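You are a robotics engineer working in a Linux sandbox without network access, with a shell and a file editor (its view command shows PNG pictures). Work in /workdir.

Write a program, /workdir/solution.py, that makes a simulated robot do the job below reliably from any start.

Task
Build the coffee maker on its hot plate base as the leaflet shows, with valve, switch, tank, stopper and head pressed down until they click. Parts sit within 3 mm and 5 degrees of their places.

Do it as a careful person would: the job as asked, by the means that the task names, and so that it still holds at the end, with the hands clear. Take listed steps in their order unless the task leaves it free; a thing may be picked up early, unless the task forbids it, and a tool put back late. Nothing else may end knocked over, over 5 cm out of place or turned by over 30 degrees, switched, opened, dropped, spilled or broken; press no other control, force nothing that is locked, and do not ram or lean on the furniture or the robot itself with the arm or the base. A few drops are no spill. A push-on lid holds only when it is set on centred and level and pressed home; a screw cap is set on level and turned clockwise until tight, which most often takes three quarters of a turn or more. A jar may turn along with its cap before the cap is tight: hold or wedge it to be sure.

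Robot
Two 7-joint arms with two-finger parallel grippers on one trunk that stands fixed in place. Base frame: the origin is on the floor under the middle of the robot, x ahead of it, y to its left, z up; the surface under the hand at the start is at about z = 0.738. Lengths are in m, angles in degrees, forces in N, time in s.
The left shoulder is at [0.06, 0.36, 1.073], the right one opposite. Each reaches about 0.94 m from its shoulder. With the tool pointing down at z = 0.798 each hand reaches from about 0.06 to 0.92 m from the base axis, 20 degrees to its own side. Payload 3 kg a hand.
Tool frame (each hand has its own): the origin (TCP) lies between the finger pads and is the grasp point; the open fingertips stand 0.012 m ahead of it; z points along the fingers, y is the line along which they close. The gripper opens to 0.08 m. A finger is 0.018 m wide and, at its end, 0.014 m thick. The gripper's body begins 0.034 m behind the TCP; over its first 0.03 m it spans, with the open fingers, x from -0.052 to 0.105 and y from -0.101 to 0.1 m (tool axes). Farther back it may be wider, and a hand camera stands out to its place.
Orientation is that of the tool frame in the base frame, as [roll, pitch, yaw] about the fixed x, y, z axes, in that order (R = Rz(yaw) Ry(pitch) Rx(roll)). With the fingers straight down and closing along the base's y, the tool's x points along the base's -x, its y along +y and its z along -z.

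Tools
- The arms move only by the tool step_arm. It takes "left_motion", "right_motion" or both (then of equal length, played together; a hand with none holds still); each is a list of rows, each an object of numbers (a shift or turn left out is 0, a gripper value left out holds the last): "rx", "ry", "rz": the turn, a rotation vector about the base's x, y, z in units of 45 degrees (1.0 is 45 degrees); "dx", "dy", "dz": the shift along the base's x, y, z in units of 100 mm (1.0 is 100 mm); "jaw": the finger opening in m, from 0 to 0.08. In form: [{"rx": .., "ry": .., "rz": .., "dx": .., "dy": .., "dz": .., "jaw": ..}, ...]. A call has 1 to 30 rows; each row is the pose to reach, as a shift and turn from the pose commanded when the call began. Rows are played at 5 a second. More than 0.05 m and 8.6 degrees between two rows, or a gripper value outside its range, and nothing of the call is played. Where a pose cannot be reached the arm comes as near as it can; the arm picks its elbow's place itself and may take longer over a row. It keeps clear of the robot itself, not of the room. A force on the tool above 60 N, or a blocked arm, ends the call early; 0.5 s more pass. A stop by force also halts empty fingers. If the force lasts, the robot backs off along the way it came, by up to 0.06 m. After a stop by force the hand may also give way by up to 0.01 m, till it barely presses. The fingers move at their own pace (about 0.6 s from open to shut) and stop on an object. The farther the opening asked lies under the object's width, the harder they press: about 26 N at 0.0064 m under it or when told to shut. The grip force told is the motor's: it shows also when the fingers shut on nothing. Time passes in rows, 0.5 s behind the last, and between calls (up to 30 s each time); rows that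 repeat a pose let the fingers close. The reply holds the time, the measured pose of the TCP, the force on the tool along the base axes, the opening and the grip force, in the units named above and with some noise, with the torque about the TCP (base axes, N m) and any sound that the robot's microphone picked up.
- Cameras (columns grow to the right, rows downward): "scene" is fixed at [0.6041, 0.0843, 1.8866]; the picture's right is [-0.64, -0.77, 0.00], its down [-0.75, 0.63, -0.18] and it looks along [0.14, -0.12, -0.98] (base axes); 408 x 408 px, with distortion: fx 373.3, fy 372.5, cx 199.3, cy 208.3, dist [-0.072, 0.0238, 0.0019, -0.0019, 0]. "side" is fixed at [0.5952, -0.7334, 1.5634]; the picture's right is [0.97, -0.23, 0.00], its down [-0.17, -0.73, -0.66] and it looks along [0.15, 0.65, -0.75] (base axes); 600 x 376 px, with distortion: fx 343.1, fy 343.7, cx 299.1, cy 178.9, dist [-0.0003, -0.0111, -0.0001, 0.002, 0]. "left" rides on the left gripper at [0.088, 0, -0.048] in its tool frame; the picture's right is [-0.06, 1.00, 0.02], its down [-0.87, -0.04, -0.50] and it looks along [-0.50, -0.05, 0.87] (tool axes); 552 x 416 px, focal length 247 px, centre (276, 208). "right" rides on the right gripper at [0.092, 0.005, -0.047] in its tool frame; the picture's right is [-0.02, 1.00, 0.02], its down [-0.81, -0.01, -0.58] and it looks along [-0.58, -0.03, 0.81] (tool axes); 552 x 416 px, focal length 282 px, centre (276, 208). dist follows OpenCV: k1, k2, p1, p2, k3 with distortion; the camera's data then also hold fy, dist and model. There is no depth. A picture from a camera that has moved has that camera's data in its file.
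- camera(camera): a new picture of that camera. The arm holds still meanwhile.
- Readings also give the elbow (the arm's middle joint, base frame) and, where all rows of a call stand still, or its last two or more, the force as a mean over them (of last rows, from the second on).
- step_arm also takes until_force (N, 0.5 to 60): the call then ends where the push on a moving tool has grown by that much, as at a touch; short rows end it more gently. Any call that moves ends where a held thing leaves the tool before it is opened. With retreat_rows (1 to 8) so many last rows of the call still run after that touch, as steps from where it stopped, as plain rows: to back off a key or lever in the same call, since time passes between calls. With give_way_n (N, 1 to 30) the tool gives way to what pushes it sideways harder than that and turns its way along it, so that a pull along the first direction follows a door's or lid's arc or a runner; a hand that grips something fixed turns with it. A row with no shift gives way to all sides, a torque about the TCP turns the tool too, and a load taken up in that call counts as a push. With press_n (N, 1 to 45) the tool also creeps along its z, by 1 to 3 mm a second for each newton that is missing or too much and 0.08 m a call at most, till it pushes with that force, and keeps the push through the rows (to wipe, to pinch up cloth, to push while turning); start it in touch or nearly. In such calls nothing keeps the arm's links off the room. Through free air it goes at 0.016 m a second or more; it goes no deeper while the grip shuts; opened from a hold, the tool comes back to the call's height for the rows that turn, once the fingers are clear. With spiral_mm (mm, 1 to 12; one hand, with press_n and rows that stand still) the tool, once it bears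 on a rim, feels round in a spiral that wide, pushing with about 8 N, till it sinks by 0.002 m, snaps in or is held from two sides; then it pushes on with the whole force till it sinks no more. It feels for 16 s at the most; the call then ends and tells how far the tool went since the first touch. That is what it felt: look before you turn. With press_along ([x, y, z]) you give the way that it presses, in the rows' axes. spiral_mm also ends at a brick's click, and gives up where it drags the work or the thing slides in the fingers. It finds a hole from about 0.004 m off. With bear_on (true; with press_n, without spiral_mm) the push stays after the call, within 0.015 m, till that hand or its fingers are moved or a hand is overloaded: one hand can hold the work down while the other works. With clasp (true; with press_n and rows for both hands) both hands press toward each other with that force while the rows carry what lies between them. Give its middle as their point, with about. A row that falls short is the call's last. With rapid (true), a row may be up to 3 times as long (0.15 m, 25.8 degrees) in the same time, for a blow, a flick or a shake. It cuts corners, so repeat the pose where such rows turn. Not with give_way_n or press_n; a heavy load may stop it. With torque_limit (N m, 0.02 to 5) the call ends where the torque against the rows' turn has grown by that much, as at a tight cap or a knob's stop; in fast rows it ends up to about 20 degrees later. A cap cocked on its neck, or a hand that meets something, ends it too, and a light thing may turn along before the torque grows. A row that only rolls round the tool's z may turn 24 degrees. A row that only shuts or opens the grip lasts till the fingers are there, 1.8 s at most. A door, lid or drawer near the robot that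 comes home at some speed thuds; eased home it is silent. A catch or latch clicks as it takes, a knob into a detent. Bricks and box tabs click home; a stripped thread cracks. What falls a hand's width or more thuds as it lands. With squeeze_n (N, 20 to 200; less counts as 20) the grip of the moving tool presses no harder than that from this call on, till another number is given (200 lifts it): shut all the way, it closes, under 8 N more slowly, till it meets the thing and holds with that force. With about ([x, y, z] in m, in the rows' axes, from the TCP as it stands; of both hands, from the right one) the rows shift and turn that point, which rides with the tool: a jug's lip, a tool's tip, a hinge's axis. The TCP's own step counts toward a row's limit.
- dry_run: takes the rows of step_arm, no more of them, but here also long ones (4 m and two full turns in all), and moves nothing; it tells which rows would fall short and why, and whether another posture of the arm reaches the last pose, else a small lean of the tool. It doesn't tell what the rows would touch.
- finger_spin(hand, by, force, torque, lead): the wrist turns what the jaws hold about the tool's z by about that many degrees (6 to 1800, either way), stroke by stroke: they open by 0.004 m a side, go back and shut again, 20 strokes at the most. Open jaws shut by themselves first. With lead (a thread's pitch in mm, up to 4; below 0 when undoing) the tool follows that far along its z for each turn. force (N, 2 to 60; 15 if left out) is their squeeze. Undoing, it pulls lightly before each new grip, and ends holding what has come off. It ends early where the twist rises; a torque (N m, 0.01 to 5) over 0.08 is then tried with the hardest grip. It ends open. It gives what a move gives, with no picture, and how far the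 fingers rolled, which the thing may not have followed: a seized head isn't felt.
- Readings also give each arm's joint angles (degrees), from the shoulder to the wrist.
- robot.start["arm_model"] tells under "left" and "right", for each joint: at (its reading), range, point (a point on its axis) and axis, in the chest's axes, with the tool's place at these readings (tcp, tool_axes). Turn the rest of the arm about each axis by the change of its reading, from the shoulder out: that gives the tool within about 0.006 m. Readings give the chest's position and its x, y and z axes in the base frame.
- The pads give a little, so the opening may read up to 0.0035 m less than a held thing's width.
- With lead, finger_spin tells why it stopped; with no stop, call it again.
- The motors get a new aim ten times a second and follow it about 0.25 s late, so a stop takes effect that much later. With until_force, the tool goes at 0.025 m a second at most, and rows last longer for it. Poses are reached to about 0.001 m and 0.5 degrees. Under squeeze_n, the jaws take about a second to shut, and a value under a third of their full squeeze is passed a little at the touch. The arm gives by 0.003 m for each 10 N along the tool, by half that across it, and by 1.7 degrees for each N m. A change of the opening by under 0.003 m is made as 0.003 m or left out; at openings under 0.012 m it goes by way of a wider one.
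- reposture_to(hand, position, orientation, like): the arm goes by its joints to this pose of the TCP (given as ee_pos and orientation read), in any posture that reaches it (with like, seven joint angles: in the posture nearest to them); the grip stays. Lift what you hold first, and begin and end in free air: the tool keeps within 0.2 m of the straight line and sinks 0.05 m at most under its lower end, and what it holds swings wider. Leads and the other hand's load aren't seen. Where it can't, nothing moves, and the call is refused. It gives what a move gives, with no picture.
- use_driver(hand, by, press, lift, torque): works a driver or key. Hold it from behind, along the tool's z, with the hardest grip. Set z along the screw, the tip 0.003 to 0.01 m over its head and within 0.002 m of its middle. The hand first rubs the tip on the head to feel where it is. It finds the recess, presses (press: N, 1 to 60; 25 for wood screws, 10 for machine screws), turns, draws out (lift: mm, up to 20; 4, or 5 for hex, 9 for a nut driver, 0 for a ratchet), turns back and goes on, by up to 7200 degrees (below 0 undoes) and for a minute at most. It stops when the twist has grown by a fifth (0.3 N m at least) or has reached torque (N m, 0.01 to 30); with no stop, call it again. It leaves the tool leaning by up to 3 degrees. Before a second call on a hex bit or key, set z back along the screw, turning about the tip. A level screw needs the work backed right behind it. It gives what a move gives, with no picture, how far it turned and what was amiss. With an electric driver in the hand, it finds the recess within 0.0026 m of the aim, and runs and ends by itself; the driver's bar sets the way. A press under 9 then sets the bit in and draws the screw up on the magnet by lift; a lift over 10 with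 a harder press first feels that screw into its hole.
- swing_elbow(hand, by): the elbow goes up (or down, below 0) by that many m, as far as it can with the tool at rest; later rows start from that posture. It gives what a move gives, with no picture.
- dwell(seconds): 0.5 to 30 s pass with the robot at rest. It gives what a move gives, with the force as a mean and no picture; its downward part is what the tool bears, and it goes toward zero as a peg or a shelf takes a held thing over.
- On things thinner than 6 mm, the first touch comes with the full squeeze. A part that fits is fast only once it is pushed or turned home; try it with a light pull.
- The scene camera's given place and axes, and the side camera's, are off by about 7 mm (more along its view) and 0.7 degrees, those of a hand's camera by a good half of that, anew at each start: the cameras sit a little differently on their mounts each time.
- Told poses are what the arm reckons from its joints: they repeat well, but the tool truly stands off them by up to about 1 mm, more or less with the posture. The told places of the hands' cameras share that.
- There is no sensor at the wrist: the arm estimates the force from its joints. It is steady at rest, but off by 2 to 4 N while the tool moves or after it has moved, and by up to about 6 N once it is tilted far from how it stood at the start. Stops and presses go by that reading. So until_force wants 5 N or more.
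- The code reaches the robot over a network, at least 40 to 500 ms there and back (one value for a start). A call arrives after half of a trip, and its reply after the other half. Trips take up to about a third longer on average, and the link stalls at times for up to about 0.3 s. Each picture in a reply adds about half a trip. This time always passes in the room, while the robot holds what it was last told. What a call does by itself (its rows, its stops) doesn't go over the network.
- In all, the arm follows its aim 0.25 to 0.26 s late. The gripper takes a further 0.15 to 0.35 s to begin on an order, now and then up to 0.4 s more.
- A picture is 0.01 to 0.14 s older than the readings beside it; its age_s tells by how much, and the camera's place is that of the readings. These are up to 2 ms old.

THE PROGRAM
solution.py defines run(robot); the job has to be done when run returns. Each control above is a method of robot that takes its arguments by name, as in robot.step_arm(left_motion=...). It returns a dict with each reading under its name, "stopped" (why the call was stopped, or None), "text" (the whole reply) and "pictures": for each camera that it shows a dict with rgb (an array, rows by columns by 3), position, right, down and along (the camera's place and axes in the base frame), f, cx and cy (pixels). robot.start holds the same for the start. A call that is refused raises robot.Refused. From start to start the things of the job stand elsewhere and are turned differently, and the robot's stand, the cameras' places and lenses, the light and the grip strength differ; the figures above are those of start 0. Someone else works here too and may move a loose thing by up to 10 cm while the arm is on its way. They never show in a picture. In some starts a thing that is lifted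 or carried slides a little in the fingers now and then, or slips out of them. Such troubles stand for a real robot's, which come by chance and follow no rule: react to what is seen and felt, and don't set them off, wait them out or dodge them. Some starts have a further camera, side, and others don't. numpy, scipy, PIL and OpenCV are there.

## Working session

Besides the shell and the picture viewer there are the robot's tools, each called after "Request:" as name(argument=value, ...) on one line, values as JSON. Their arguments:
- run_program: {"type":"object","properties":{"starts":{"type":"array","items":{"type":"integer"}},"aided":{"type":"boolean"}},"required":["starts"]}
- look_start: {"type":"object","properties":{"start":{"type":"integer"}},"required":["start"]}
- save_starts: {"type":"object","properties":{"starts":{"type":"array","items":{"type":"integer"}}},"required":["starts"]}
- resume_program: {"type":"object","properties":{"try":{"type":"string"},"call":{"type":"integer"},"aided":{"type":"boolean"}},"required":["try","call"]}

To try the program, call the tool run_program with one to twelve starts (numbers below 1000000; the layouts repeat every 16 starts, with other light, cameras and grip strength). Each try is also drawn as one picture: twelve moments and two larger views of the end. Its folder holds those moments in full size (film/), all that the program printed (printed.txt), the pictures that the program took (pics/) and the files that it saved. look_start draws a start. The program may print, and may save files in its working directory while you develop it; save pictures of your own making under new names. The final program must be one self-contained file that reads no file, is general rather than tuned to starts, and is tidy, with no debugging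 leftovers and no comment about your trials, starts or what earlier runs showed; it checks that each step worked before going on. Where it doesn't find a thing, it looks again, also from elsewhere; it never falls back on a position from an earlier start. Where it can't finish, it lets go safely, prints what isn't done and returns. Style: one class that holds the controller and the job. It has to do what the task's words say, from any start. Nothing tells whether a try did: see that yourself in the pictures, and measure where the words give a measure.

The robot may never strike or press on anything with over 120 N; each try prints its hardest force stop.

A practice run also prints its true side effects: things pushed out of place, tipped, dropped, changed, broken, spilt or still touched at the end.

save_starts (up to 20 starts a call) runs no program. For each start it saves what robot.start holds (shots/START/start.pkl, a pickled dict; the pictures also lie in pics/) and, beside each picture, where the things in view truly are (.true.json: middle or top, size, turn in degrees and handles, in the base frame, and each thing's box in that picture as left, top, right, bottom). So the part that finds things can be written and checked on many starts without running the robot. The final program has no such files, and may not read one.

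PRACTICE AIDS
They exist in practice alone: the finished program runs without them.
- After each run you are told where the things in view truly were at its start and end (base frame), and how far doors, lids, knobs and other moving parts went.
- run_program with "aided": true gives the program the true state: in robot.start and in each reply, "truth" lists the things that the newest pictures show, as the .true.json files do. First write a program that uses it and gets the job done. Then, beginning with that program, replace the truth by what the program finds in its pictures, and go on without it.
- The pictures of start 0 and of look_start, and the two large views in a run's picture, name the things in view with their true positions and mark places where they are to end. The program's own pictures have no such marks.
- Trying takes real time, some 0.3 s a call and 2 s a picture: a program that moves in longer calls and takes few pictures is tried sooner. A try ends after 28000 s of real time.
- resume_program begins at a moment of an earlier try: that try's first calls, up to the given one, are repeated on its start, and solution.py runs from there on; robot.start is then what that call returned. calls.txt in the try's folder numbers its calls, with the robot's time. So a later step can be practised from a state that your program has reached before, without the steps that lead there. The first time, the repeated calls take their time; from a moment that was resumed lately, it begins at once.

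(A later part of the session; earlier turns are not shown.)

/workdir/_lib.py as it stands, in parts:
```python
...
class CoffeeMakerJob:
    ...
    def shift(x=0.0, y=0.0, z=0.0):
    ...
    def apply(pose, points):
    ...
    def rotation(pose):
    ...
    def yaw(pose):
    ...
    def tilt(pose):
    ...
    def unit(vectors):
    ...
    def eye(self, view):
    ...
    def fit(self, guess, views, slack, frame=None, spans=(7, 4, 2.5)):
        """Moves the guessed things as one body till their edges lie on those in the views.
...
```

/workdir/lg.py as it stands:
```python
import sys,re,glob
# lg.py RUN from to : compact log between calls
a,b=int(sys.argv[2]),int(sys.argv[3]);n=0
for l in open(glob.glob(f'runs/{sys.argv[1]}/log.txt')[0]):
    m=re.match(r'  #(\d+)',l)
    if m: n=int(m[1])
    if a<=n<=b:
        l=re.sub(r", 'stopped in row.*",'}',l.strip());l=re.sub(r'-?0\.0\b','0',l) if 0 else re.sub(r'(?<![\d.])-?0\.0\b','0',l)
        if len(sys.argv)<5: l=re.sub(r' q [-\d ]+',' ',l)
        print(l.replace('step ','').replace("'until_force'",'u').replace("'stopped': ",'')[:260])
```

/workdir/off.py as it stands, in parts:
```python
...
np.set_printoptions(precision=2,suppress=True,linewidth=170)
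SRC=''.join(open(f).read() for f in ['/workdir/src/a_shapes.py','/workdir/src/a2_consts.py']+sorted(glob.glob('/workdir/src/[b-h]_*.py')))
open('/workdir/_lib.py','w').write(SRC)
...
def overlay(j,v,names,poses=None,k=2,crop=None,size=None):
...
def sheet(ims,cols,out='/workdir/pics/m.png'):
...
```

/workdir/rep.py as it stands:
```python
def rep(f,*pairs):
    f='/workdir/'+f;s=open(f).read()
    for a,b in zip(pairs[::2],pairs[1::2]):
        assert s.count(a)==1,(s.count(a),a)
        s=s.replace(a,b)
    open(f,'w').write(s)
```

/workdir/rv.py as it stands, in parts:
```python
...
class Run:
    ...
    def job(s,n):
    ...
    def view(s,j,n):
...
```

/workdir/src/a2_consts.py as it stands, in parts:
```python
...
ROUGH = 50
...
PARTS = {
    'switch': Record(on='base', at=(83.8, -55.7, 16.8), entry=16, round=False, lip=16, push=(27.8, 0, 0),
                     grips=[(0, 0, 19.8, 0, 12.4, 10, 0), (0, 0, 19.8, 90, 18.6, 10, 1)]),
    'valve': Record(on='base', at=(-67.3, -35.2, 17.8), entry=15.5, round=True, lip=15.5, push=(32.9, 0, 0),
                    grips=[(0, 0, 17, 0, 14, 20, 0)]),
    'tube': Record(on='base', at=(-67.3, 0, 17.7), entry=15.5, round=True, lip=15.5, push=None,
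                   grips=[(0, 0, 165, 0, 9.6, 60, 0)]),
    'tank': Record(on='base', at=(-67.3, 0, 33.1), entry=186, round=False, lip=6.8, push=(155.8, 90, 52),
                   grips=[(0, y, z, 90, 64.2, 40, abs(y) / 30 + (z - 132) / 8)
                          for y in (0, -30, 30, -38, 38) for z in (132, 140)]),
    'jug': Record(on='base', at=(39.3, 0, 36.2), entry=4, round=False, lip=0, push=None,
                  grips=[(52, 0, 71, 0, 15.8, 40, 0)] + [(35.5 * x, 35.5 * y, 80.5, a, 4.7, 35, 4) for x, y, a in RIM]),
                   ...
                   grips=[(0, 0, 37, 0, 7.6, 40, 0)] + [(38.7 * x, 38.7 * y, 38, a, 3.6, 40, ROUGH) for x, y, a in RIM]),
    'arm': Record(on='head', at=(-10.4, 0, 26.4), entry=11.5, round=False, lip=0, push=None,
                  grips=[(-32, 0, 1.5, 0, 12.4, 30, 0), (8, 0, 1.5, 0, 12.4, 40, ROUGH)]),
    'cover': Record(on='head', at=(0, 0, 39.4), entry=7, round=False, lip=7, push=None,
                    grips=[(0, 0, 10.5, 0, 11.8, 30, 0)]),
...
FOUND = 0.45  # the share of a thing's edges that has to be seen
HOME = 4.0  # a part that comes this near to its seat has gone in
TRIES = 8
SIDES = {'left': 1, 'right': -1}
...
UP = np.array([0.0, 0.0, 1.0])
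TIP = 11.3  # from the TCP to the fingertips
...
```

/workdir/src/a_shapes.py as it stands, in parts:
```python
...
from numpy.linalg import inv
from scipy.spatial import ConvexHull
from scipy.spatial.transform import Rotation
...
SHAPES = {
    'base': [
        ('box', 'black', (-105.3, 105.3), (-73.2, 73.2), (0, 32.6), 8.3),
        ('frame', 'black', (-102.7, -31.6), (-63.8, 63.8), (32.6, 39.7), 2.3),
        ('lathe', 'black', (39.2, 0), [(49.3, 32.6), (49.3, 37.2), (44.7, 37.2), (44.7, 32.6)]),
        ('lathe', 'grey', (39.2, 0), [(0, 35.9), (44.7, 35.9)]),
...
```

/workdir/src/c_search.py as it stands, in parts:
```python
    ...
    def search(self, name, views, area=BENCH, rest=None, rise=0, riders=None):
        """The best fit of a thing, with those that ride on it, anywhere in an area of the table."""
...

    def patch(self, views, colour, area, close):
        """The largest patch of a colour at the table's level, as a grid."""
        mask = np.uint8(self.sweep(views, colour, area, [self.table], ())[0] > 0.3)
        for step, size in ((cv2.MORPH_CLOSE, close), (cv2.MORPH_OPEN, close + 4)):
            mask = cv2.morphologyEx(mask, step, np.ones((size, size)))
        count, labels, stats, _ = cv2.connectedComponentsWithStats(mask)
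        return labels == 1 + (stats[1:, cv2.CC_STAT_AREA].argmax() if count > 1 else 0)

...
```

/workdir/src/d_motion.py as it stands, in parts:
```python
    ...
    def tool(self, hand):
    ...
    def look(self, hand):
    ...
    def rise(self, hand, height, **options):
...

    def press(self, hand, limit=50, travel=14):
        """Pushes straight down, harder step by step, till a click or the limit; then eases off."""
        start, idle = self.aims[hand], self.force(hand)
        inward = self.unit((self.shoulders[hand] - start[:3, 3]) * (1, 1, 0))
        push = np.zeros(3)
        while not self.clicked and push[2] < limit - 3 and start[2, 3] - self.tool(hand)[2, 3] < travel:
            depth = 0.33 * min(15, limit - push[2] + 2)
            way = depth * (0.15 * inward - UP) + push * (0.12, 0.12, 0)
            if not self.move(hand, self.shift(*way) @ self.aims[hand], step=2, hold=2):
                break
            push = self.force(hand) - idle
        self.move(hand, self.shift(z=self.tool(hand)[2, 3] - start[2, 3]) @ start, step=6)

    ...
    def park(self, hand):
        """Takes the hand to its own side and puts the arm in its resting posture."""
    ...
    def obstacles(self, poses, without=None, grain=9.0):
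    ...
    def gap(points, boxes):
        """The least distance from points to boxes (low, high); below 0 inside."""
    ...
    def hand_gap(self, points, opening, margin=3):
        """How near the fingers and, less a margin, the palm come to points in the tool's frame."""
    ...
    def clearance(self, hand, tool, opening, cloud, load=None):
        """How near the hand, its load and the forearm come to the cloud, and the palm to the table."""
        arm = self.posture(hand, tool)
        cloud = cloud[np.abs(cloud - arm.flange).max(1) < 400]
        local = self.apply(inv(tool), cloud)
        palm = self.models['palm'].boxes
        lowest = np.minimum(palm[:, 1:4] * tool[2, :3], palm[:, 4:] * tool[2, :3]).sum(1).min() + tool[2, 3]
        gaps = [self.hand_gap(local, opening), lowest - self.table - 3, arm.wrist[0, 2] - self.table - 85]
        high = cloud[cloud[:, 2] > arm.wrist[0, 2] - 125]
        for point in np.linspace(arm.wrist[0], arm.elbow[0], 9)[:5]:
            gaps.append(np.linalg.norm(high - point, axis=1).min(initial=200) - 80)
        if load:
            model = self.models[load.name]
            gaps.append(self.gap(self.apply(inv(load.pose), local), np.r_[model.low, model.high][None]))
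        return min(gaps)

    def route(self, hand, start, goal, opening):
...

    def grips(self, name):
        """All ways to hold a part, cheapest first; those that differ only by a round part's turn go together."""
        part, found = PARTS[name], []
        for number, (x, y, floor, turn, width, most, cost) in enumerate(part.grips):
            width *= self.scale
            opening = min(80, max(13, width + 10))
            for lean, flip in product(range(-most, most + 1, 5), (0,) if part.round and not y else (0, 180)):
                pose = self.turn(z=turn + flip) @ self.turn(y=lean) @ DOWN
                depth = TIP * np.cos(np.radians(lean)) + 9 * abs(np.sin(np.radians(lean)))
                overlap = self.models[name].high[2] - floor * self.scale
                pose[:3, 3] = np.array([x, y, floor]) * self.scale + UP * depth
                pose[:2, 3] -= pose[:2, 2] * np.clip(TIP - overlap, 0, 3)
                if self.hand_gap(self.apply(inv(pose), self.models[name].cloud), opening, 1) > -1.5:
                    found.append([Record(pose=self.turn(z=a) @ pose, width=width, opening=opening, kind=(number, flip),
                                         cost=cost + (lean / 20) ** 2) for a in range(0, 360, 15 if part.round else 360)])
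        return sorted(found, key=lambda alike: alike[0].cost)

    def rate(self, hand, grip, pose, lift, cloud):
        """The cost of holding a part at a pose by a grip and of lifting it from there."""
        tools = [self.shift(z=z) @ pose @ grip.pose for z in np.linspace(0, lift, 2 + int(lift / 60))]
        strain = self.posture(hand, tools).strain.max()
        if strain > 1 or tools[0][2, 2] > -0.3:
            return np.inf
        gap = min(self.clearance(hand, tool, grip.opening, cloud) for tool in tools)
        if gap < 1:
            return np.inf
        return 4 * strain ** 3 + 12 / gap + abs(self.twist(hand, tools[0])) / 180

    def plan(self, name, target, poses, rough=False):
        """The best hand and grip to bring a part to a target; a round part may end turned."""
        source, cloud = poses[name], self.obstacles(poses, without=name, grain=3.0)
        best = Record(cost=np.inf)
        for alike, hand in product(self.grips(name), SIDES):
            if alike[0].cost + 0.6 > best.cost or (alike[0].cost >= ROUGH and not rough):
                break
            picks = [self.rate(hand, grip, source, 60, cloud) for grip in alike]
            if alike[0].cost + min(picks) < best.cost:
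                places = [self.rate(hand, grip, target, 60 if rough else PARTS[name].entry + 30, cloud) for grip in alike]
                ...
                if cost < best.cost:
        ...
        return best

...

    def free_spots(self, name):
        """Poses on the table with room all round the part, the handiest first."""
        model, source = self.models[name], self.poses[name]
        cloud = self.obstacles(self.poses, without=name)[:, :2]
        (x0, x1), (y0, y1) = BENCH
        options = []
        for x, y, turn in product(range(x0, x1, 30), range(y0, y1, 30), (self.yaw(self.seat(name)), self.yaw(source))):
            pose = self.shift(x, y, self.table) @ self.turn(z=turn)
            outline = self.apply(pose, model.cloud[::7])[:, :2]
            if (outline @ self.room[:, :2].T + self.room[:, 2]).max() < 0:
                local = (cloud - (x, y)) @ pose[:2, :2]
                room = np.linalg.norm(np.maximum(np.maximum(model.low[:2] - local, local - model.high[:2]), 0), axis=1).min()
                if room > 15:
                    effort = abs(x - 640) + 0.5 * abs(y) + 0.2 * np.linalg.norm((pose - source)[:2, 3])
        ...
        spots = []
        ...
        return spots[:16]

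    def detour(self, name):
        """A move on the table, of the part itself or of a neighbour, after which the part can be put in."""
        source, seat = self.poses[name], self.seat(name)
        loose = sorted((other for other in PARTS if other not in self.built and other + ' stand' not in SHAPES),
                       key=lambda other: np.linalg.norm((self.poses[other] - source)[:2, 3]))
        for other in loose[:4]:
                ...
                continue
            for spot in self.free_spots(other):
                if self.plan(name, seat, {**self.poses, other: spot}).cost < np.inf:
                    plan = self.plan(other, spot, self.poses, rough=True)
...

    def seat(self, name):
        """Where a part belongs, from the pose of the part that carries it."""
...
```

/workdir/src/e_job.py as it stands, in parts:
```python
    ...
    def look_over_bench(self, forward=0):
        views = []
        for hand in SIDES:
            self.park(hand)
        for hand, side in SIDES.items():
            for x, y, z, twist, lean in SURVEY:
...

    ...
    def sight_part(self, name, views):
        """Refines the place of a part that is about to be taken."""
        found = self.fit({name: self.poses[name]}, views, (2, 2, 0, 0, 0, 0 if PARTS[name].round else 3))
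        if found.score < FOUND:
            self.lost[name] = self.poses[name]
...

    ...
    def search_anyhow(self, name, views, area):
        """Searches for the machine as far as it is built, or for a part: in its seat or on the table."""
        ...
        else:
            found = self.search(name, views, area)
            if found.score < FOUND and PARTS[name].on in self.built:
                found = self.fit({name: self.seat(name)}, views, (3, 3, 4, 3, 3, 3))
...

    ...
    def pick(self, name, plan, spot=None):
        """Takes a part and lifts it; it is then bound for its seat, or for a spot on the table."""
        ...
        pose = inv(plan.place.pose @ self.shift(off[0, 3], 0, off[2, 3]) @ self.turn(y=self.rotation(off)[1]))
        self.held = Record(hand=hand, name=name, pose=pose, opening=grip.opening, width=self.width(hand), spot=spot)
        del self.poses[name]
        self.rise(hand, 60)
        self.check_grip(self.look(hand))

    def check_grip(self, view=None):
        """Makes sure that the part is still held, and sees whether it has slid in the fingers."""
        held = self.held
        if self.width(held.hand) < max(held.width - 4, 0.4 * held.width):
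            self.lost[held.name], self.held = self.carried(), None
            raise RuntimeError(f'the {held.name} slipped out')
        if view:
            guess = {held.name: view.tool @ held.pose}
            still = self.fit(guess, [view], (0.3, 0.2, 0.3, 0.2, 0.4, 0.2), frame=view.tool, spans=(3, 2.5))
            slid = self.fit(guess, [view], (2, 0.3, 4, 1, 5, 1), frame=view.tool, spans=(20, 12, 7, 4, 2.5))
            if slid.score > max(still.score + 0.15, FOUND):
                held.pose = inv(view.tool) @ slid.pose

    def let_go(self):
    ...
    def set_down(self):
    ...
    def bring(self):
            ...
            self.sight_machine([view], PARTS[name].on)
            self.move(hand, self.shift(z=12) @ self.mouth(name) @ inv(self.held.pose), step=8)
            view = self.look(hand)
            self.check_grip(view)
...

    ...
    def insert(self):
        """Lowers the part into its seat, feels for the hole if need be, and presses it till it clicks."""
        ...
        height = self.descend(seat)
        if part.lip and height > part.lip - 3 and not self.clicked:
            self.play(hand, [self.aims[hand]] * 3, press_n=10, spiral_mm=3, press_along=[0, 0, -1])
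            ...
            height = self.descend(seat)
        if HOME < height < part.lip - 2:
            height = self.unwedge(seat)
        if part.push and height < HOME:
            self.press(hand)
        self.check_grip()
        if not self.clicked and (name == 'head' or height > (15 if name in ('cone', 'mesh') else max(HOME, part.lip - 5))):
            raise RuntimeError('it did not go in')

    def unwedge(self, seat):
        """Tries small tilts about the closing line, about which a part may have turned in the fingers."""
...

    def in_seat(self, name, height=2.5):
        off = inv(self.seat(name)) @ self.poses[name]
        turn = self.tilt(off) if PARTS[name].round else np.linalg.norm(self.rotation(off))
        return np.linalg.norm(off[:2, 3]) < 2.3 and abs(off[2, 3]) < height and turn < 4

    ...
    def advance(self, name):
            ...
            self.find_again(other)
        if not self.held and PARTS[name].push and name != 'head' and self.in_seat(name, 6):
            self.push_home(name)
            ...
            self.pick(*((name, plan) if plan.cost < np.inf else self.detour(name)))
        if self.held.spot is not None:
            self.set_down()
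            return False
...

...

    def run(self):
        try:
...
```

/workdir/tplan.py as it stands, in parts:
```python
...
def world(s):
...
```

```bash
cd /workdir && grep -h "^> .* review \(jug\|stopper\|cone\|mesh\|arm\|cover\|head\)" runs/015*/log.txt | cut -c1-110; python3 lg.py 015_start100 336 346 | cut -c1-150
```

```text
> 322 review jug [-2.2 -0.1 -0.2 -0.2 0.1 0.1] true [-2.2 0.8 -0.4 0.0 0.0] False
> 350 review stopper [-0.4 0.1 -0.9 0.3 0.1 -0.3] true [-2.2 0.4 -0.5 0.0 0.0] True
> 384 review head [-0.4 -0.1 -0.1 -0.1 -0.2 -0.2] true [-0.1 0.1 0.0 0.0 0.0] True
> 411 review cone [-0.4 0.6 -0.1 -0.4 -0.8 -0.2] true [-0.6 1.6 0.6 0.0 0.0] False
> 436 review mesh [-0.9 0.4 0.4 -0.0 0.1 0.2] true [-1.6 1.5 0.9 0.0 0.0] False
> 464 review arm [0.3 -0.4 1.3 -0.0 1.1 0.2] true [-0.2 0.2 2.0 1.0 0.0] False
> 494 review cover [0.9 0.3 0.6 0.3 -0.1 0.1] true [-0.2 0.9 1.3 0.0 0.0] False
> 224 review jug [-0.2 0.3 -0.5 0.4 0.1 1.4] true [-0.5 0.3 -0.7 0.0 1.0] False
> 253 review stopper [-0.1 -0.1 -0.4 -0.5 0.2 -0.1] true [-1.8 -1.3 -0.5 0.0 0.0] True
> 190 review jug [-0.7 0.4 0.2 -0.1 -0.0 -0.6] true [-1.0 -0.0 0.6 0.0 -1.0] False
> 222 review stopper [-0.0 0.1 -1.0 -0.0 0.5 -0.4] true [-2.5 0.5 -0.1 0.0 0.0] True
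> 255 review head [-0.1 0.1 0.1 -0.1 -0.1 0.0] true [-0.1 0.1 0.2 0.0 0.0] True
> 283 review cone [-0.6 0.2 0.6 -0.9 -0.7 -0.2] true [-1.8 0.6 0.6 0.0 0.0] False
> 341 review mesh [-1.1 -0.4 0.7 0.1 0.3 0.1] true [-2.8 0.5 0.9 0.0 0.0] False
> 378 review arm [2.3 -1.1 1.5 0.1 0.9 -0.7] true [2.3 -0.6 1.8 1.0 -1.0] False
> 404 review arm [0.3 -0.7 1.2 -0.2 0.9 -0.2] true [0.3 -0.8 1.8 1.0 0.0] False
> 431 review cover [0.3 0.3 0.9 -0.3 -0.4 -0.0] true [-0.2 0.9 1.6 0.0 0.0] False
#336 cam right
check_grip stopper 0.81 191 [0 0 0.3 0 0.1 0]
check_grip stopper 0.85 191 [-0.8 0 1.2 0 -0.3 0]
sight_machine base 0.77 525 [0.2 0 0 0 0 0]
sight_tube tube 0.00 0 [0 0 0 0 0 0]
sight_machine jug 0.63 267 [0 -0.2 0 0 0 0]
#337 r 3 [-0.1 -0.1 -4.0] {u: 8} -> [707.2 -6.2 902.4] F [-1.2 1.0 -0.9] w20.7 g60 
#338 r 3 [0 -0.2 -2.3] {u: 8} -> [707.1 -6.3 900.2] F [-0.9 0.6 -0.7] w20.7 g60 
#339 r 3 [0.1 -0.1 -2.5] {u: 8} -> [707.3 -6.2 897.7] F [-1.8 0.7 -0.4] w20.7 g60 
over [-0.2 0 9.9 0 0 -0.3] true [-2.2 0.4 9.5 0 0]
#340 r 12 [0 0 -17.9] {u: 6} -> [707.7 -6.4 889.0] F [-1.1 0.4 0.4] w20.7 g60 {'TOUCH'}
down [0 0.4 1.2 0 0 -0.3] true [-2.3 1.4 0.5 0 0]
#341 r 7 [-0.7 -0.4 -5.0]  -> [707.0 -6.6 888.8] F [-0.1 1.6 7.9] w20.7 g60 
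#342 r 7 [-0.5 -0.2 -5.0]  -> [707.2 -6.7 887.8] F [-0.7 0.8 13.5] w20.7 g60 {'heard': 'snap'}
#343 r 5 [1.2 0.6 8.7]  -> [707.4 -6.5 887.9] F [-0.6 0.7 -0.2] w20.7 g60 
#344 r 3 [0 0 0.1]  -> [707.4 -6.5 887.9] F [-0.7 0.7 -0.3] w20.7 g60 
#345 r 3 [0 0 0]  -> [707.4 -6.5 887.9] F [-0.6 0.8 -0.5] w30.6 g0 
#346 r 8 [0 0 50.0]  -> [706.9 -7.1 937.5] F [-1.4 1.6 -0.9] w30.6 g0 
```

```bash
cd /workdir && python3 lg.py 015_start100 295 320 | cut -c1-150 | grep -v "cam \|sight_tube"; python3 lg.py 015_start103 205 218 | cut -c1-150 | grep -v "cam \|sight_tube"
```

```text
#295 l 8 [0 0 50.0]  -> [713.9 92.0 990.9] F [-0.1 -1.8 0.1] w51.5 g0 
> 295 pick jug right 4 [49.4 0 80.1 15.7 0 179.3]
#296 l 14 [-239.6 325.8 128.8]  -> [474.5 418.5 1119.3] F [0.3 -1.8 0.3] w51.5 g0 
#297 repo l 1 [0 0 0]  -> [469.9 419.6 1119.2] F [0.4 -1.9 1.2] w51.5 g0 
#298 r 16 [361.7 230.4 -229.6]  -> [831.7 -189.4 890.5] F [-1.6 -0.1 0.8] w24.6 g0 
sight_part jug 0.88 210 [1.5 -0.2 0 0 0 0.1]
#300 r 6 [-0.1 -1.5 -32.0]  -> [831.9 -190.7 858.5] F [-1.1 0.7 0.7] w24.6 g0 
sight_part jug 0.80 146 [0.9 0.3 0 0 0 -0.1]
#302 r 3 [0.2 -0.9 -4.0]  -> [831.4 -192.0 854.4] F [-1.1 0.8 0.7] w24.6 g0 
#303 r 8 [0 0 -21.5] {u: 8} -> [831.6 -191.8 833.1] F [-1.2 0.2 -0.4] w24.6 g0 
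#304 r 3 [0.2 0 -2.8] {u: 8} -> [831.5 -191.7 830.9] F [-1.4 0.5 0.4] w24.6 g0 
#305 r 3 [0 0 0]  -> [831.5 -191.8 830.8] F [-1.1 0.5 0.4] w15.0 g60 
#306 r 8 [0 0 60.0]  -> [831.8 -191.9 890.2] F [-0.6 0.5 -1.0] w15.0 g60 
check_grip jug 0.83 140 [0 -0.1 0.1 0.1 0.2 0.1]
check_grip jug 0.83 142 [0.2 -0.1 1.3 0.2 -0.6 0.2]
#308 r 10 [-127.2 133.7 9.3]  -> [704.5 -58.5 899.5] F [-0.6 1.8 -1.6] w15.0 g60 
check_grip jug 0.65 171 [0 0 0.1 0 0.1 0]
check_grip jug 0.74 174 [-0.7 0 1.9 0 -1.0 -0.1]
sight_machine base 0.92 235 [-0.7 -0.7 0 0 0 -0.2]
#310 r 6 [-0.9 0.7 -18.0]  -> [704.1 -57.1 881.2] F [-0.1 1.6 -0.9] w15.0 g60 
check_grip jug 0.63 165 [0 0 0.1 0 0.1 0]
check_grip jug 0.73 170 [-0.8 0 1.9 -0.1 -0.9 0]
sight_machine base 0.94 221 [0.2 0 0 0 0 0.1]
#312 r 3 [0.2 -0.2 -4.0] {u: 8} -> [704.1 -57.2 877.6] F [0 2.1 -0.7] w15.0 g60 
#313 r 3 [0.1 -0.3 -2.9] {u: 8} -> [703.9 -58.2 874.4] F [-0.1 1.3 -0.7] w15.0 g60 
#314 r 3 [0.3 0.4 -2.4] {u: 8} -> [703.8 -57.7 872.2] F [-0.2 1.5 -0.9] w15.0 g60 
over [0 -0.3 7.0 0.1 0.1 0] true [-1.2 -0.2 7.6 0 0]
#315 r 11 [0 0 -15.0] {u: 6} -> [704.5 -57.1 864.9] F [-0.2 -0.1 0.2] w15.0 g60 {'TOUCH'}
down [-0.8 0.3 -0.2 0.1 0.2 0] true [-2.2 0.8 -0.4 0 0]
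#316 r 3 [0 0 0]  -> [704.4 -57.0 864.8] F [-0.2 0.1 0.2] w15.0 g60 
#317 r 3 [0 0 0]  -> [704.4 -57.0 864.9] F [-0.1 0.2 0.1] w24.9 g0 
#318 r 8 [0 0 50.0]  -> [703.9 -57.5 914.5] F [-1.6 1.3 -1.1] w24.9 g0 
#319 r 5 [-0.4 11.2 82.8]  -> [704.2 -46.2 997.3] F [0.2 -0.1 -1.7] w79.9 g0 
#205 r 3 [-0.1 0.3 -4.0] {u: 8} -> [718.5 40.4 891.4] F [1.2 -0.2 -1.0] w21.3 g61 
#206 r 3 [0.2 0.1 -2.6] {u: 8} -> [718.4 40.6 888.9] F [1.2 -0.1 -0.8] w21.3 g61 
#207 r 3 [0.3 0 -2.6] {u: 8} -> [719.0 41.2 885.4] F [1.1 -1.1 -1.3] w21.3 g61 
over [-0.8 0.1 9.2 -0.1 0.3 -0.1] true [-2.5 0.5 9.9 1.0 0]
#208 r 12 [0 0 -17.2] {u: 6} -> [718.8 41.5 876.8] F [0.8 0.1 -0.6] w21.3 g61 {'TOUCH'}
down [-1.0 -0.1 0.6 -0.1 0.1 -0.1] true [-2.5 0.5 0.9 0 0]
#209 r 7 [-0.6 -0.4 -5.0]  -> [719.1 41.0 876.7] F [0.7 0.1 7.4] w21.3 g61 
#210 r 7 [-0.6 -0.4 -5.0]  -> [719.2 40.8 876.7] F [0.7 -0.3 14.5] w21.3 g61 
#211 r 7 [-0.6 -0.4 -5.0]  -> [719.2 40.9 876.6] F [0.3 -0.6 21.4] w21.3 g61 
#212 r 7 [-0.7 -0.5 -5.0]  -> [719.4 41.0 876.5] F [-1.1 -1.6 27.7] w21.3 g62 
#213 r 7 [-0.9 -0.6 -5.0]  -> [719.3 41.0 876.2] F [-0.3 -1.5 33.6] w21.3 g60 
#214 r 7 [-0.8 -0.6 -5.0]  -> [719.3 41.3 875.4] F [-1.5 -1.0 40.5] w21.3 g62 {'heard': 'snap'}
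#215 r 8 [4.2 2.8 28.3]  -> [719.2 41.1 875.6] F [1.5 0.6 2.3] w21.3 g61 
#216 r 3 [0 0 0.2]  -> [719.3 41.2 875.7] F [0.8 0 0.4] w21.3 g61 
#217 r 3 [0 0 0]  -> [719.4 41.3 875.7] F [0.9 -0.1 -0.1] w31.2 g0 
#218 r 8 [0 0 50.0]  -> [719.4 41.0 925.4] F [1.7 0.1 0] w31.2 g0 
```

```bash
cd /workdir && cp -r src src_bak1 && cat > /tmp/e1.py <<'EOF'
import sys;sys.path.insert(0,'/workdir')
from rep import rep
import re
# ---- planner: lying parts
rep('src/d_motion.py',
'''    def grips(self, name):
        """All ways to hold a part, cheapest first; those that differ only by a round part's turn go together."""
        part, found = PARTS[name], []
        for number, (x, y, floor, turn, width, most, cost) in enumerate(part.grips):
            width *= self.scale
            opening = min(80, max(13, width + 10))
            for lean, flip in product(range(-most, most + 1, 5), (0,) if part.round and not y else (0, 180)):
''','''    def tip_height(self, tool, opening):
        """How high over the table the lowest corner of the fingertips is."""
        return tool[2, 3] + TIP * tool[2, 2] - np.abs(tool[2, :2]) @ (9, opening / 2 + 14) - self.table

    def grips(self, name, source):
        """All ways to hold a part, cheapest first; those that differ only by a round part's turn go together."""
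        part, found, lying = PARTS[name], [], self.tilt(source) > LYING
        for number, (x, y, floor, turn, width, most, cost) in enumerate(part.grips):
            width, most = width * self.scale, 100 if lying else most
            opening = min(80, max(13, width + 10))
            flips = (0, 180) if lying or y or not part.round else (0,)
            for lean, flip in product(range(-most, most + 1, 5), flips):
''',
'''                if self.hand_gap(self.apply(inv(pose), self.models[name].cloud), opening, 1) > -1.5:
''','''                lift = max(0, 0.8 - self.tip_height(source @ pose, opening))
                pose[:3, 3] += lift * source[2, :3]
                if lift < 12 and self.hand_gap(self.apply(inv(pose), self.models[name].cloud), opening, 1) > -1.5:
''',
"        if strain > 1 or tools[0][2, 2] > -0.3:","        if strain > 1 or tools[0][2, 2] > -0.25 or self.tip_height(tools[0], grip.opening) < 0.5:",
"product(self.grips(name), SIDES)","product(self.grips(name, source), SIDES)",
'''            gaps.append(self.gap(self.apply(inv(load.pose), local), np.r_[model.low, model.high][None]))
''','''            gaps.append(self.gap(self.apply(inv(load.pose), local), np.r_[model.low, model.high][None]))
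            gaps.append(self.apply(tool @ load.pose, model.cloud[::5])[:, 2].min() - self.table)
''',
'''    def free_spots(self, name):
        """Poses on the table with room all round the part, the handiest first."""
''','''    def free_spots(self, name, stances):
        """Places on the table with room all round the part in one of the stances, the handiest first."""
''',
'''        for x, y, turn in product(range(x0, x1, 30), range(y0, y1, 30), (self.yaw(self.seat(name)), self.yaw(source))):
            pose = self.shift(x, y, self.table) @ self.turn(z=turn)
            outline = self.apply(pose, model.cloud[::7])[:, :2]
            if (outline @ self.room[:, :2].T + self.room[:, 2]).max() < 0:
                local = (cloud - (x, y)) @ pose[:2, :2]
                room = np.linalg.norm(np.maximum(np.maximum(model.low[:2] - local, local - model.high[:2]), 0), axis=1).min()
''','''        for x, y, stance in product(range(x0, x1, 30), range(y0, y1, 30), stances):
            pose = self.shift(x - stance[0, 3], y - stance[1, 3]) @ stance
            outline = self.apply(pose, model.cloud[::7])[:, :2]
            if (outline @ self.room[:, :2].T + self.room[:, 2]).max() < 0:
                room = others.query(outline)[0].min() - 3
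''',
"        cloud = self.obstacles(self.poses, without=name)[:, :2]\n","        others = KDTree(self.obstacles(self.poses, without=name)[:, :2])\n",
'''        loose = sorted((other for other in PARTS if other not in self.built and other + ' stand' not in SHAPES),
''','''        if self.tilt(source) > LYING:
            towards_robot = self.turn(z=180 - np.degrees(np.arctan2(source[1, 2], source[0, 2]))) @ source
            upright = [self.shift(z=self.table) @ self.turn(z=a) for a in range(0, 360, 45) if name != 'tube']
            turned = [self.turn(z=a) @ towards_robot for a in (0, -40, 40)]
            for spot in self.free_spots(name, upright) + self.free_spots(name, [self.grounded(name, a) for a in turned]):
                plan = self.plan(name, spot, self.poses, rough=True)
                if plan.cost < np.inf:
                    return name, plan, spot
        loose = sorted((other for other in PARTS if other not in self.built and other + ' stand' not in SHAPES),
''',
'''            for spot in self.free_spots(other):
''','''            turns = self.yaw(self.seat(other)), self.yaw(self.poses[other])
            for spot in self.free_spots(other, [self.shift(z=self.table) @ self.turn(z=turn) for turn in turns]):
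''',
'''    def seat(self, name):''','''    def grounded(self, name, pose):
        """The pose, raised or lowered till the part rests on the table."""
        return self.shift(z=self.table - self.apply(pose, self.models[name].cloud)[:, 2].min()) @ pose

    def seat(self, name):''',
'def press(self, hand, limit=50, travel=14):','def press(self, hand, limit=50, travel=30):')
rep('src/a_shapes.py','import ConvexHull','import ConvexHull, KDTree')
rep('src/a2_consts.py',"HOME = 4.0  # a part that comes this near to its seat has gone in\n",
"ENGAGED = 2.5  # a part that is this deep in a close fit has found it\nSNAP = 6.5  # how far over its seat a catch may hold a part up\nLYING = 12  # a part that is tilted more has fallen over\n",
"for y in (0, -30, 30, -38, 38) for z in (132, 140)]),","for y in (0, -30, 30, -38, 38) for z in (132, 140)]\n                   + [(0, y, 134, 0, 2.3, 40, ROUGH) for y in (-59.3, 59.3)]),",
"at=(-10.4, 0, 26.4), entry=11.5","at=(-10.4, 0, 27.7), entry=10.2","at=(0, 0, 39.4), entry=7, round=False, lip=7","at=(0, 0, 40.1), entry=6.3, round=False, lip=6.3")
# ---- search
s=open('/workdir/src/c_search.py').read()
s=s.replace('''    def patch(self''','''    def fallen_poses(self, name):
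        """The ways in which a part can lie on its side; the tube may also lean on something."""
        if name == 'tube':
            return [self.grounded(name, self.turn(y=tilt)) for tilt in range(90, 15, -7)]
        cloud = self.models[name].cloud
        faces = ConvexHull(cloud - cloud.mean(0)).equations
        feet = -faces[:, :3] * faces[:, 3:]
        ups = -faces[(feet @ faces[:, :3].T + faces[:, 3]).max(1) < 0.05, :3]
        if PARTS[name].round:
            ups = np.c_[-np.hypot(*ups.T[:2]), 0 * ups[:, 1], ups[:, 2]]
        poses = []
        for up in ups[np.abs(ups[:, 2]) < 0.9]:
            if all(pose[2, :3] @ up < 0.94 for pose in poses):
                turn = self.unit(np.cross(up, UP)) * np.degrees(np.arccos(up[2]))
                poses.append(self.grounded(name, self.turn(*turn)))
        return poses

    def search_fallen(self, name, views, area):
        """The best fit of a part that lies on its side."""
        best = max((self.search(name, views, area, rest, rise=2) for rest in self.fallen_poses(name)),
                   key=lambda found: found.merit, default=Record(score=0, merit=-1))
        if best.score:
            middle = best.pose @ self.shift(*self.models[name].centre)
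            slack = (2, 2, 2, 4, 4, 0 if PARTS[name].round else 12)
            fine = self.fit(best.poses, views, slack, frame=middle, spans=(9, 6, 4, 2.5))
            if fine.score > best.score + 0.08:
                best.pose, best.merit, best.score = fine.pose, best.merit + fine.score - best.score, fine.score
            if PARTS[name].round:
                best.pose = best.pose @ self.turn(z=np.degrees(np.arctan2(best.pose[2, 1], best.pose[2, 0])))
            if (best.pose - self.grounded(name, best.pose))[2, 3] < 3:
                best.pose = self.grounded(name, best.pose)
            best.poses = {name: best.pose}
        return best

    def patch(self''')
open('/workdir/src/c_search.py','w').write(s.rstrip('\n')+'\n\n')
# ---- job
s=open('/workdir/src/e_job.py').read()
s=re.sub(r'    def unwedge.*?(?=    def push_home)','',s,flags=re.S)
open('/workdir/src/e_job.py','w').write(s)
rep('src/e_job.py',
"(2, 2, 0, 0, 0, 0 if PARTS[name].round else 3))\n        if found.score < FOUND:","(2, 2, 0, 0, 0, 3))\n        if found.score < FOUND:",
'''            found = self.search(name, views, area)
            if found.score < FOUND and PARTS''','''            found = self.search(name, views, area, rise=2 * (name + ' stand' in SHAPES))
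            if found.score < 0.85:
                found = max(found, self.search_fallen(name, views, area), key=lambda fit: fit.merit)
            if found.score < FOUND and PARTS''',
'''        self.held = Record(hand=hand, name=name, pose=pose, opening=grip.opening, width=self.width(hand), spot=spot)
        del self.poses[name]
        self.rise(hand, 60)
        self.check_grip(self.look(hand))
''','''        self.held = Record(hand=hand, name=name, pose=pose, opening=grip.opening, width=self.width(hand),
                           origin=self.poses.pop(name) @ grip.pose @ inv(plan.place.pose), spot=spot, misses=0)
        self.rise(hand, 60)
        self.check_grip(self.look(hand))
        slide = self.held.pose @ inv(pose)
        if max(np.linalg.norm(slide[:3, 3]), np.linalg.norm(self.rotation(slide))) > 9:
            self.bind_for_origin()

    def bind_for_origin(self):
        """Has a badly held part put back, so that it can be taken anew."""
        if self.held.name + ' stand' not in SHAPES:
            self.held.spot = self.held.origin
''',
'''            guess = {held.name: view.tool @ held.pose}
            still = self.fit(guess, [view], (0.3, 0.2, 0.3, 0.2, 0.4, 0.2), frame=view.tool, spans=(3, 2.5))
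            slid = self.fit(guess, [view], (2, 0.3, 4, 1, 5, 1), frame=view.tool, spans=(20, 12, 7, 4, 2.5))
            if slid.score > max(still.score + 0.15, FOUND):
                held.pose = inv(view.tool) @ slid.pose
''','''            pose = view.tool @ held.pose
            still = self.fit({held.name: pose}, [view], (0.3, 0.2, 0.3, 0.2, 0.4, 0.2), view.tool, (3, 2.5))
            bar = max(still.score + 0.15, FOUND)
            for swing, drop in product((0, -10, 10, -20, 20), range(0, 31, 6)):
                if bar > 0.75 and (swing or drop):
                    break
                guess = self.shift(z=-drop) @ view.tool @ self.turn(y=swing) @ inv(view.tool) @ pose
                slid = self.fit({held.name: guess}, [view], (2, 0.3, 4, 1, 5, 1), view.tool, (20, 12, 7, 4, 2.5))
                if slid.score > bar:
                    bar, held.pose = slid.score, inv(view.tool) @ slid.pose
''',
"@ inv(self.held.pose), step=8)\n            view","@ inv(self.held.pose), step=8, until_force=8)\n            view",
"height > part.lip - 3 and not self.clicked","height > part.lip - ENGAGED and not self.clicked",
'''        if HOME < height < part.lip - 2:
            height = self.unwedge(seat)
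        if part.push and height < HOME:
''','''        if part.push and height < min(SNAP, part.lip - ENGAGED):
''',
'''else max(HOME, part.lip - 5))):
''','''else max(4, part.lip - ENGAGED))):
''',
"self.in_seat(name, 6):","self.in_seat(name, PARTS[name].lip - 1.5, 3.5):",
"def in_seat(self, name, height=2.5):","def in_seat(self, name, height=2.5, across=2.3):","[:2, 3]) < 2.3 and","[:2, 3]) < across and",
'''        if self.held.spot is not None:
''','''        self.held.misses += 1
        if self.held.misses > 2:
            self.bind_for_origin()
        if self.held.spot is not None:
''',
'''        for hand in SIDES:
            self.park(hand)
        left =''','''        for step in (self.back_off, self.put_back, self.back_off, self.park_both):
            try:
                step()
            except (RuntimeError, self.robot.Refused) as trouble:
                print('While clearing the hands:', trouble)
        left =''',
'''    def run(self):''','''    def put_back(self):
        if self.held:
            self.held.spot = self.held.origin
            self.set_down()

    def park_both(self):
        for hand in SIDES:
            self.park(hand)

    def run(self):''',
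'''        for hand in SIDES:
            self.park(hand)
        for hand, side in''','''        self.park_both()
        for hand, side in''')
EOF
python3 /tmp/e1.py && export OMP_NUM_THREADS=1 && cat > t10.py <<'EOF'
from rv import *
R=Run('015_start102');j=R.job(85);j.backdrop=R.S['backdrop'];V=[R.view(j,n) for n in (81,83,85)]
t=time.time();f=j.search_anyhow('valve',V,np.add(j.lost['valve'][:2,3:],(-140,140)));print(f.score,f.count,f.pose,time.time()-t)
j.poses.update(f.poses);sheet([overlay(j,v,['valve'],crop='valve',size=250) for v in V],3)
p=j.plan('valve',j.seat('valve'),j.poses);print(p.cost,time.time()-t)
if p.cost<np.inf: print(p.hand,f.pose@p.pick.pose,j.seat('valve')@p.place.pose)
n,p,s=j.detour('valve');print(n,p.cost,p.hand,s,s@p.place.pose,time.time()-t)
for n in PARTS: print(n,[round(j.tilt(p)) for p in j.fallen_poses(n)])
EOF
python3 t10.py
```

```text
0.9964386561306068 289 [[  0.    -0.98   0.19 718.7 ]
 [ -0.    -0.19  -0.98 246.55]
 [  1.     0.    -0.   745.13]
 [  0.     0.     0.     1.  ]] 0.6683387756347656
inf 3.6219611167907715Traceback (most recent call last):
  File "/workdir/t10.py", line 7, in <module>
    n,p,s=j.detour('valve');print(n,p.cost,p.hand,s,s@p.place.pose,time.time()-t)
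          ~~~~~~~~^^^^^^^^^
  File "/workdir/_lib.py", line 1050, in detour
    raise RuntimeError('there is no way to take it')
RuntimeError: there is no way to take it
```

```bash
cd /workdir && export OMP_NUM_THREADS=1 && python3 rv.py 015_start102 1 2 81r 83r
```

```text
(no output)
```

View /workdir/pics/m.png

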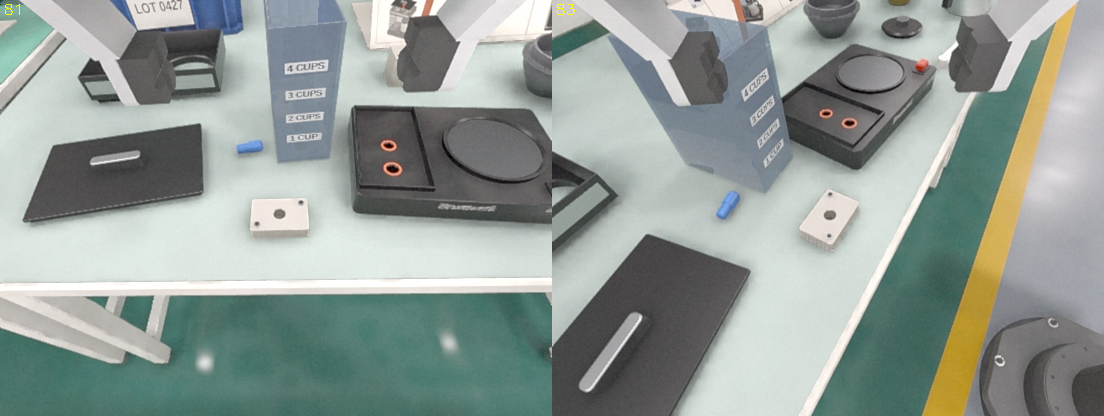

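```bash
cd /workdir && cat tplan.py && cat > /tmp/e2.py <<'EOF'
import sys;sys.path.insert(0,'/workdir')
from rep import rep
import re
s=open('/workdir/src/d_motion.py').read()
s=re.sub(r'    def detour.*?(?=    def grounded)','''    def stances(self, name):
        """Sets of ways to put a part down, the better set first; a fallen one may have to be turned before it can be stood up."""
        pose, floor = self.poses[name], self.shift(z=self.table)
        if self.tilt(pose) < LYING:
            return [[floor @ self.turn(z=self.yaw(like)) for like in (self.seat(name), pose)]]
        heading = np.degrees(np.arctan2(pose[1, 2], pose[0, 2]))
        turned = [self.grounded(name, self.turn(z=turn - heading) @ pose) for turn in (180, 140, 220)]
        upright = [floor @ self.turn(z=turn) for turn in range(0, 360, 360 if PARTS[name].round else 60)]
        return [turned] if name == 'tube' else [upright, turned]

    def detour(self, name):
        """A move on the table, of the part itself or of a neighbour, that brings it nearer to being put in."""
        source = self.poses[name]
        lying = self.tilt(source) > LYING
        goal = source if lying else self.seat(name)
        loose = [other for other in PARTS if other not in self.built
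                 and (other + ' stand' not in SHAPES or self.tilt(self.poses[other]) > LYING)]

        def helps(other, pose):
            return lying and other == name or self.plan(name, goal, {**self.poses, other: pose}, lying).cost < np.inf

        for other in sorted(loose, key=lambda other: np.linalg.norm((self.poses[other] - source)[:2, 3]))[:5]:
            if other != name and not helps(other, np.eye(4)):
                continue
            if self.plan(other, self.poses[other], self.poses, rough=True).cost == np.inf:
                continue
            for spot in (spot for stances in self.stances(other) for spot in self.free_spots(other, stances)):
                if helps(other, spot):
                    plan = self.plan(other, spot, self.poses, rough=True)
                    if plan.cost < np.inf:
                        return other, plan, spot
        raise RuntimeError('there is no way to take it')

''',s,flags=re.S)
open('/workdir/src/d_motion.py','w').write(s)
rep('src/d_motion.py','100 if lying else most','135 if lying else most',
"                lift = max(0, 0.8","                if (source @ pose)[2, 2] > -0.25 and not (part.round and y):\n                    continue\n                lift = max(0, 0.8")
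rep('src/a2_consts.py',"grips=[(0, 0, 17, 0, 14, 20, 0)]","grips=[(0, 0, 17, 0, 14, 20, 0), (0, 0, 8, 0, 14, 0, ROUGH)]",
"grips=[(0, 0, 165, 0, 9.6, 60, 0)]","grips=[(0, 0, 165, 0, 9.6, 60, 0), (0, 0, 120, 0, 9.6, 0, 0)] + [(0, 0, z, 0, 9.6, 0, ROUGH) for z in (35, 80)]",
"(0, 0, 19.8, 90, 18.6, 10, 1)]","(0, 0, 19.8, 90, 18.6, 10, 1),\n                            (0, 0, 6, 0, 17.4, 0, ROUGH), (0, 0, 6, 90, 23.2, 0, ROUGH)]")
EOF
python3 /tmp/e2.py; export OMP_NUM_THREADS=1; python3 t10.py
```

```text
from off import *
import os
def world(s):
    T=tl.truth(s);tab=np.mean([T[l]['foot_top_z'][0]*1000 for n,l in LONG.items() if n not in('valve','tube')])
    j=mk(tscale(T),tab);j.poses=tposes(j,T);j.reply=tl.start(s);j.built=['base']
    for n in LONG: j.poses[n][2,3]=tab+2.8*(n in('valve','tube'))
    for n in('valve','tube'): j.poses[n+' stand']=j.poses[n]@j.shift(z=-2.8)
    j.room=ConvexHull(np.vstack([j.apply(p,j.models[n].cloud[::9]) for n,p in j.poses.items()])[:,:2]).equations
    if os.path.exists(f'pics/back{s}.pkl'): j.backdrop,j.room=pickle.load(open(f'pics/back{s}.pkl','rb'))
    return j
if __name__=='__main__':
  for s in map(int,sys.argv[1:]):
    j=world(s);t=time.time();o=[]
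    for n in PARTS:
        p=j.plan(n,j.seat(n),j.poses)
        if p.cost==np.inf:
            try:
                m,q,spot=j.detour(n);o.append('[%s %s%.0f->%d,%d]'%(m,q.hand[0],q.cost,*spot[:2,3]));j.poses[m]=spot;p=j.plan(n,j.seat(n),j.poses)
            except RuntimeError: pass
        if p.cost<99:
            a,b=j.poses[n]@p.pick.pose,j.seat(n)@p.place.pose
            o.append('%s:%s%.0f/%d'%(n[:2],p.hand[0],p.cost,round(180-j.tilt(a)))+('R' if n=='jug' and p.pick.width<8 else ''))
        else: o.append(n[:3]+':NONE')
        j.poses[n]=j.seat(n);j.built.append(n)
    print(s,*o,'%.0fs'%(time.time()-t),flush=True)
0.9964386561306068 289 [[  0.    -0.98   0.19 718.7 ]
 [ -0.    -0.19  -0.98 246.55]
 [  1.     0.    -0.   745.13]
 [  0.     0.     0.     1.  ]] 0.667067289352417
inf 2.8449904918670654
tank 4.0246683969278925 left [[ -0.11   0.99   0.   890.  ]
 [ -0.99  -0.11   0.   160.  ]
 [  0.     0.     1.   738.21]
 [  0.     0.     0.     1.  ]] [[ -0.96   0.11   0.26 852.65]
 [  0.1    0.99  -0.03 163.98]
 [ -0.26   0.    -0.97 881.92]
 [  0.     0.     0.     1.  ]] 21.31464672088623
switch [90, 90, 110, 90, 90, 133, 133, 110]
valve [90]
tube [90, 83, 76, 69, 62, 55, 48, 41, 34, 27, 20]
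tank [90, 90, 90, 90]
jug [44, 44, 90, 90, 90, 90]
stopper [90]
head [90, 90, 90, 88]
cone [55]
mesh [59, 59, 59, 59, 59, 59, 59, 59, 59, 59, 59, 59]
arm [90, 90, 90]
cover [90, 90, 90, 90]
```

```bash
cd /workdir && export OMP_NUM_THREADS=1 && cat > t11.py <<'EOF'
from tplan import *
# random fallen parts: can the planner get them to the seat?
for s in map(int,sys.argv[1:]):
    rng=np.random.default_rng(s);j=world(s);o=[];t=time.time()
    for n in PARTS:
        if n in('switch','valve','tube','cone','mesh'):
          keep=dict(j.poses);tree=KDTree(j.obstacles(j.poses,without=n,grain=3.)[:,:2])
          for rep in range(2):
            j.poses=dict(keep)
            for _ in range(999):
                R=j.fallen_poses(n);r=R[0] if n=='tube' else R[rng.integers(len(R))]
                if j.tilt(r)>120: continue
                p=j.shift(*keep[n][:2,3]+rng.normal(0,35,2))@j.turn(z=rng.uniform(0,360))@r
                if tree.query(j.apply(p,j.models[n].cloud)[:,:2])[0].min()>5: break
            j.poses[n]=p;w=n[:2]+':'
            for k in range(5):
                q=j.plan(n,j.seat(n),j.poses)
                if q.cost<np.inf: w+='%d/%d'%(180-j.tilt(j.poses[n]@q.pick.pose),180-j.tilt(j.seat(n)@q.place.pose));break
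                try: m,q,spot=j.detour(n)
                except RuntimeError: w+='FAIL';break
                w+=('[%s]'%m[:3] if m!=n else 'U' if j.tilt(spot)<5 else 'T');j.poses[m]=spot
            o.append(w)
          j.poses=keep
        j.poses[n]=j.seat(n);j.built.append(n)
    print(s,*o,'%.0fs'%(time.time()-t),flush=True)
EOF
(nohup python3 t11.py 0 1 2 3 4 5 > /tmp/t11a.txt 2>&1 &) ; python3 build.py dev/x3.py
```

```text
1549 lines
```

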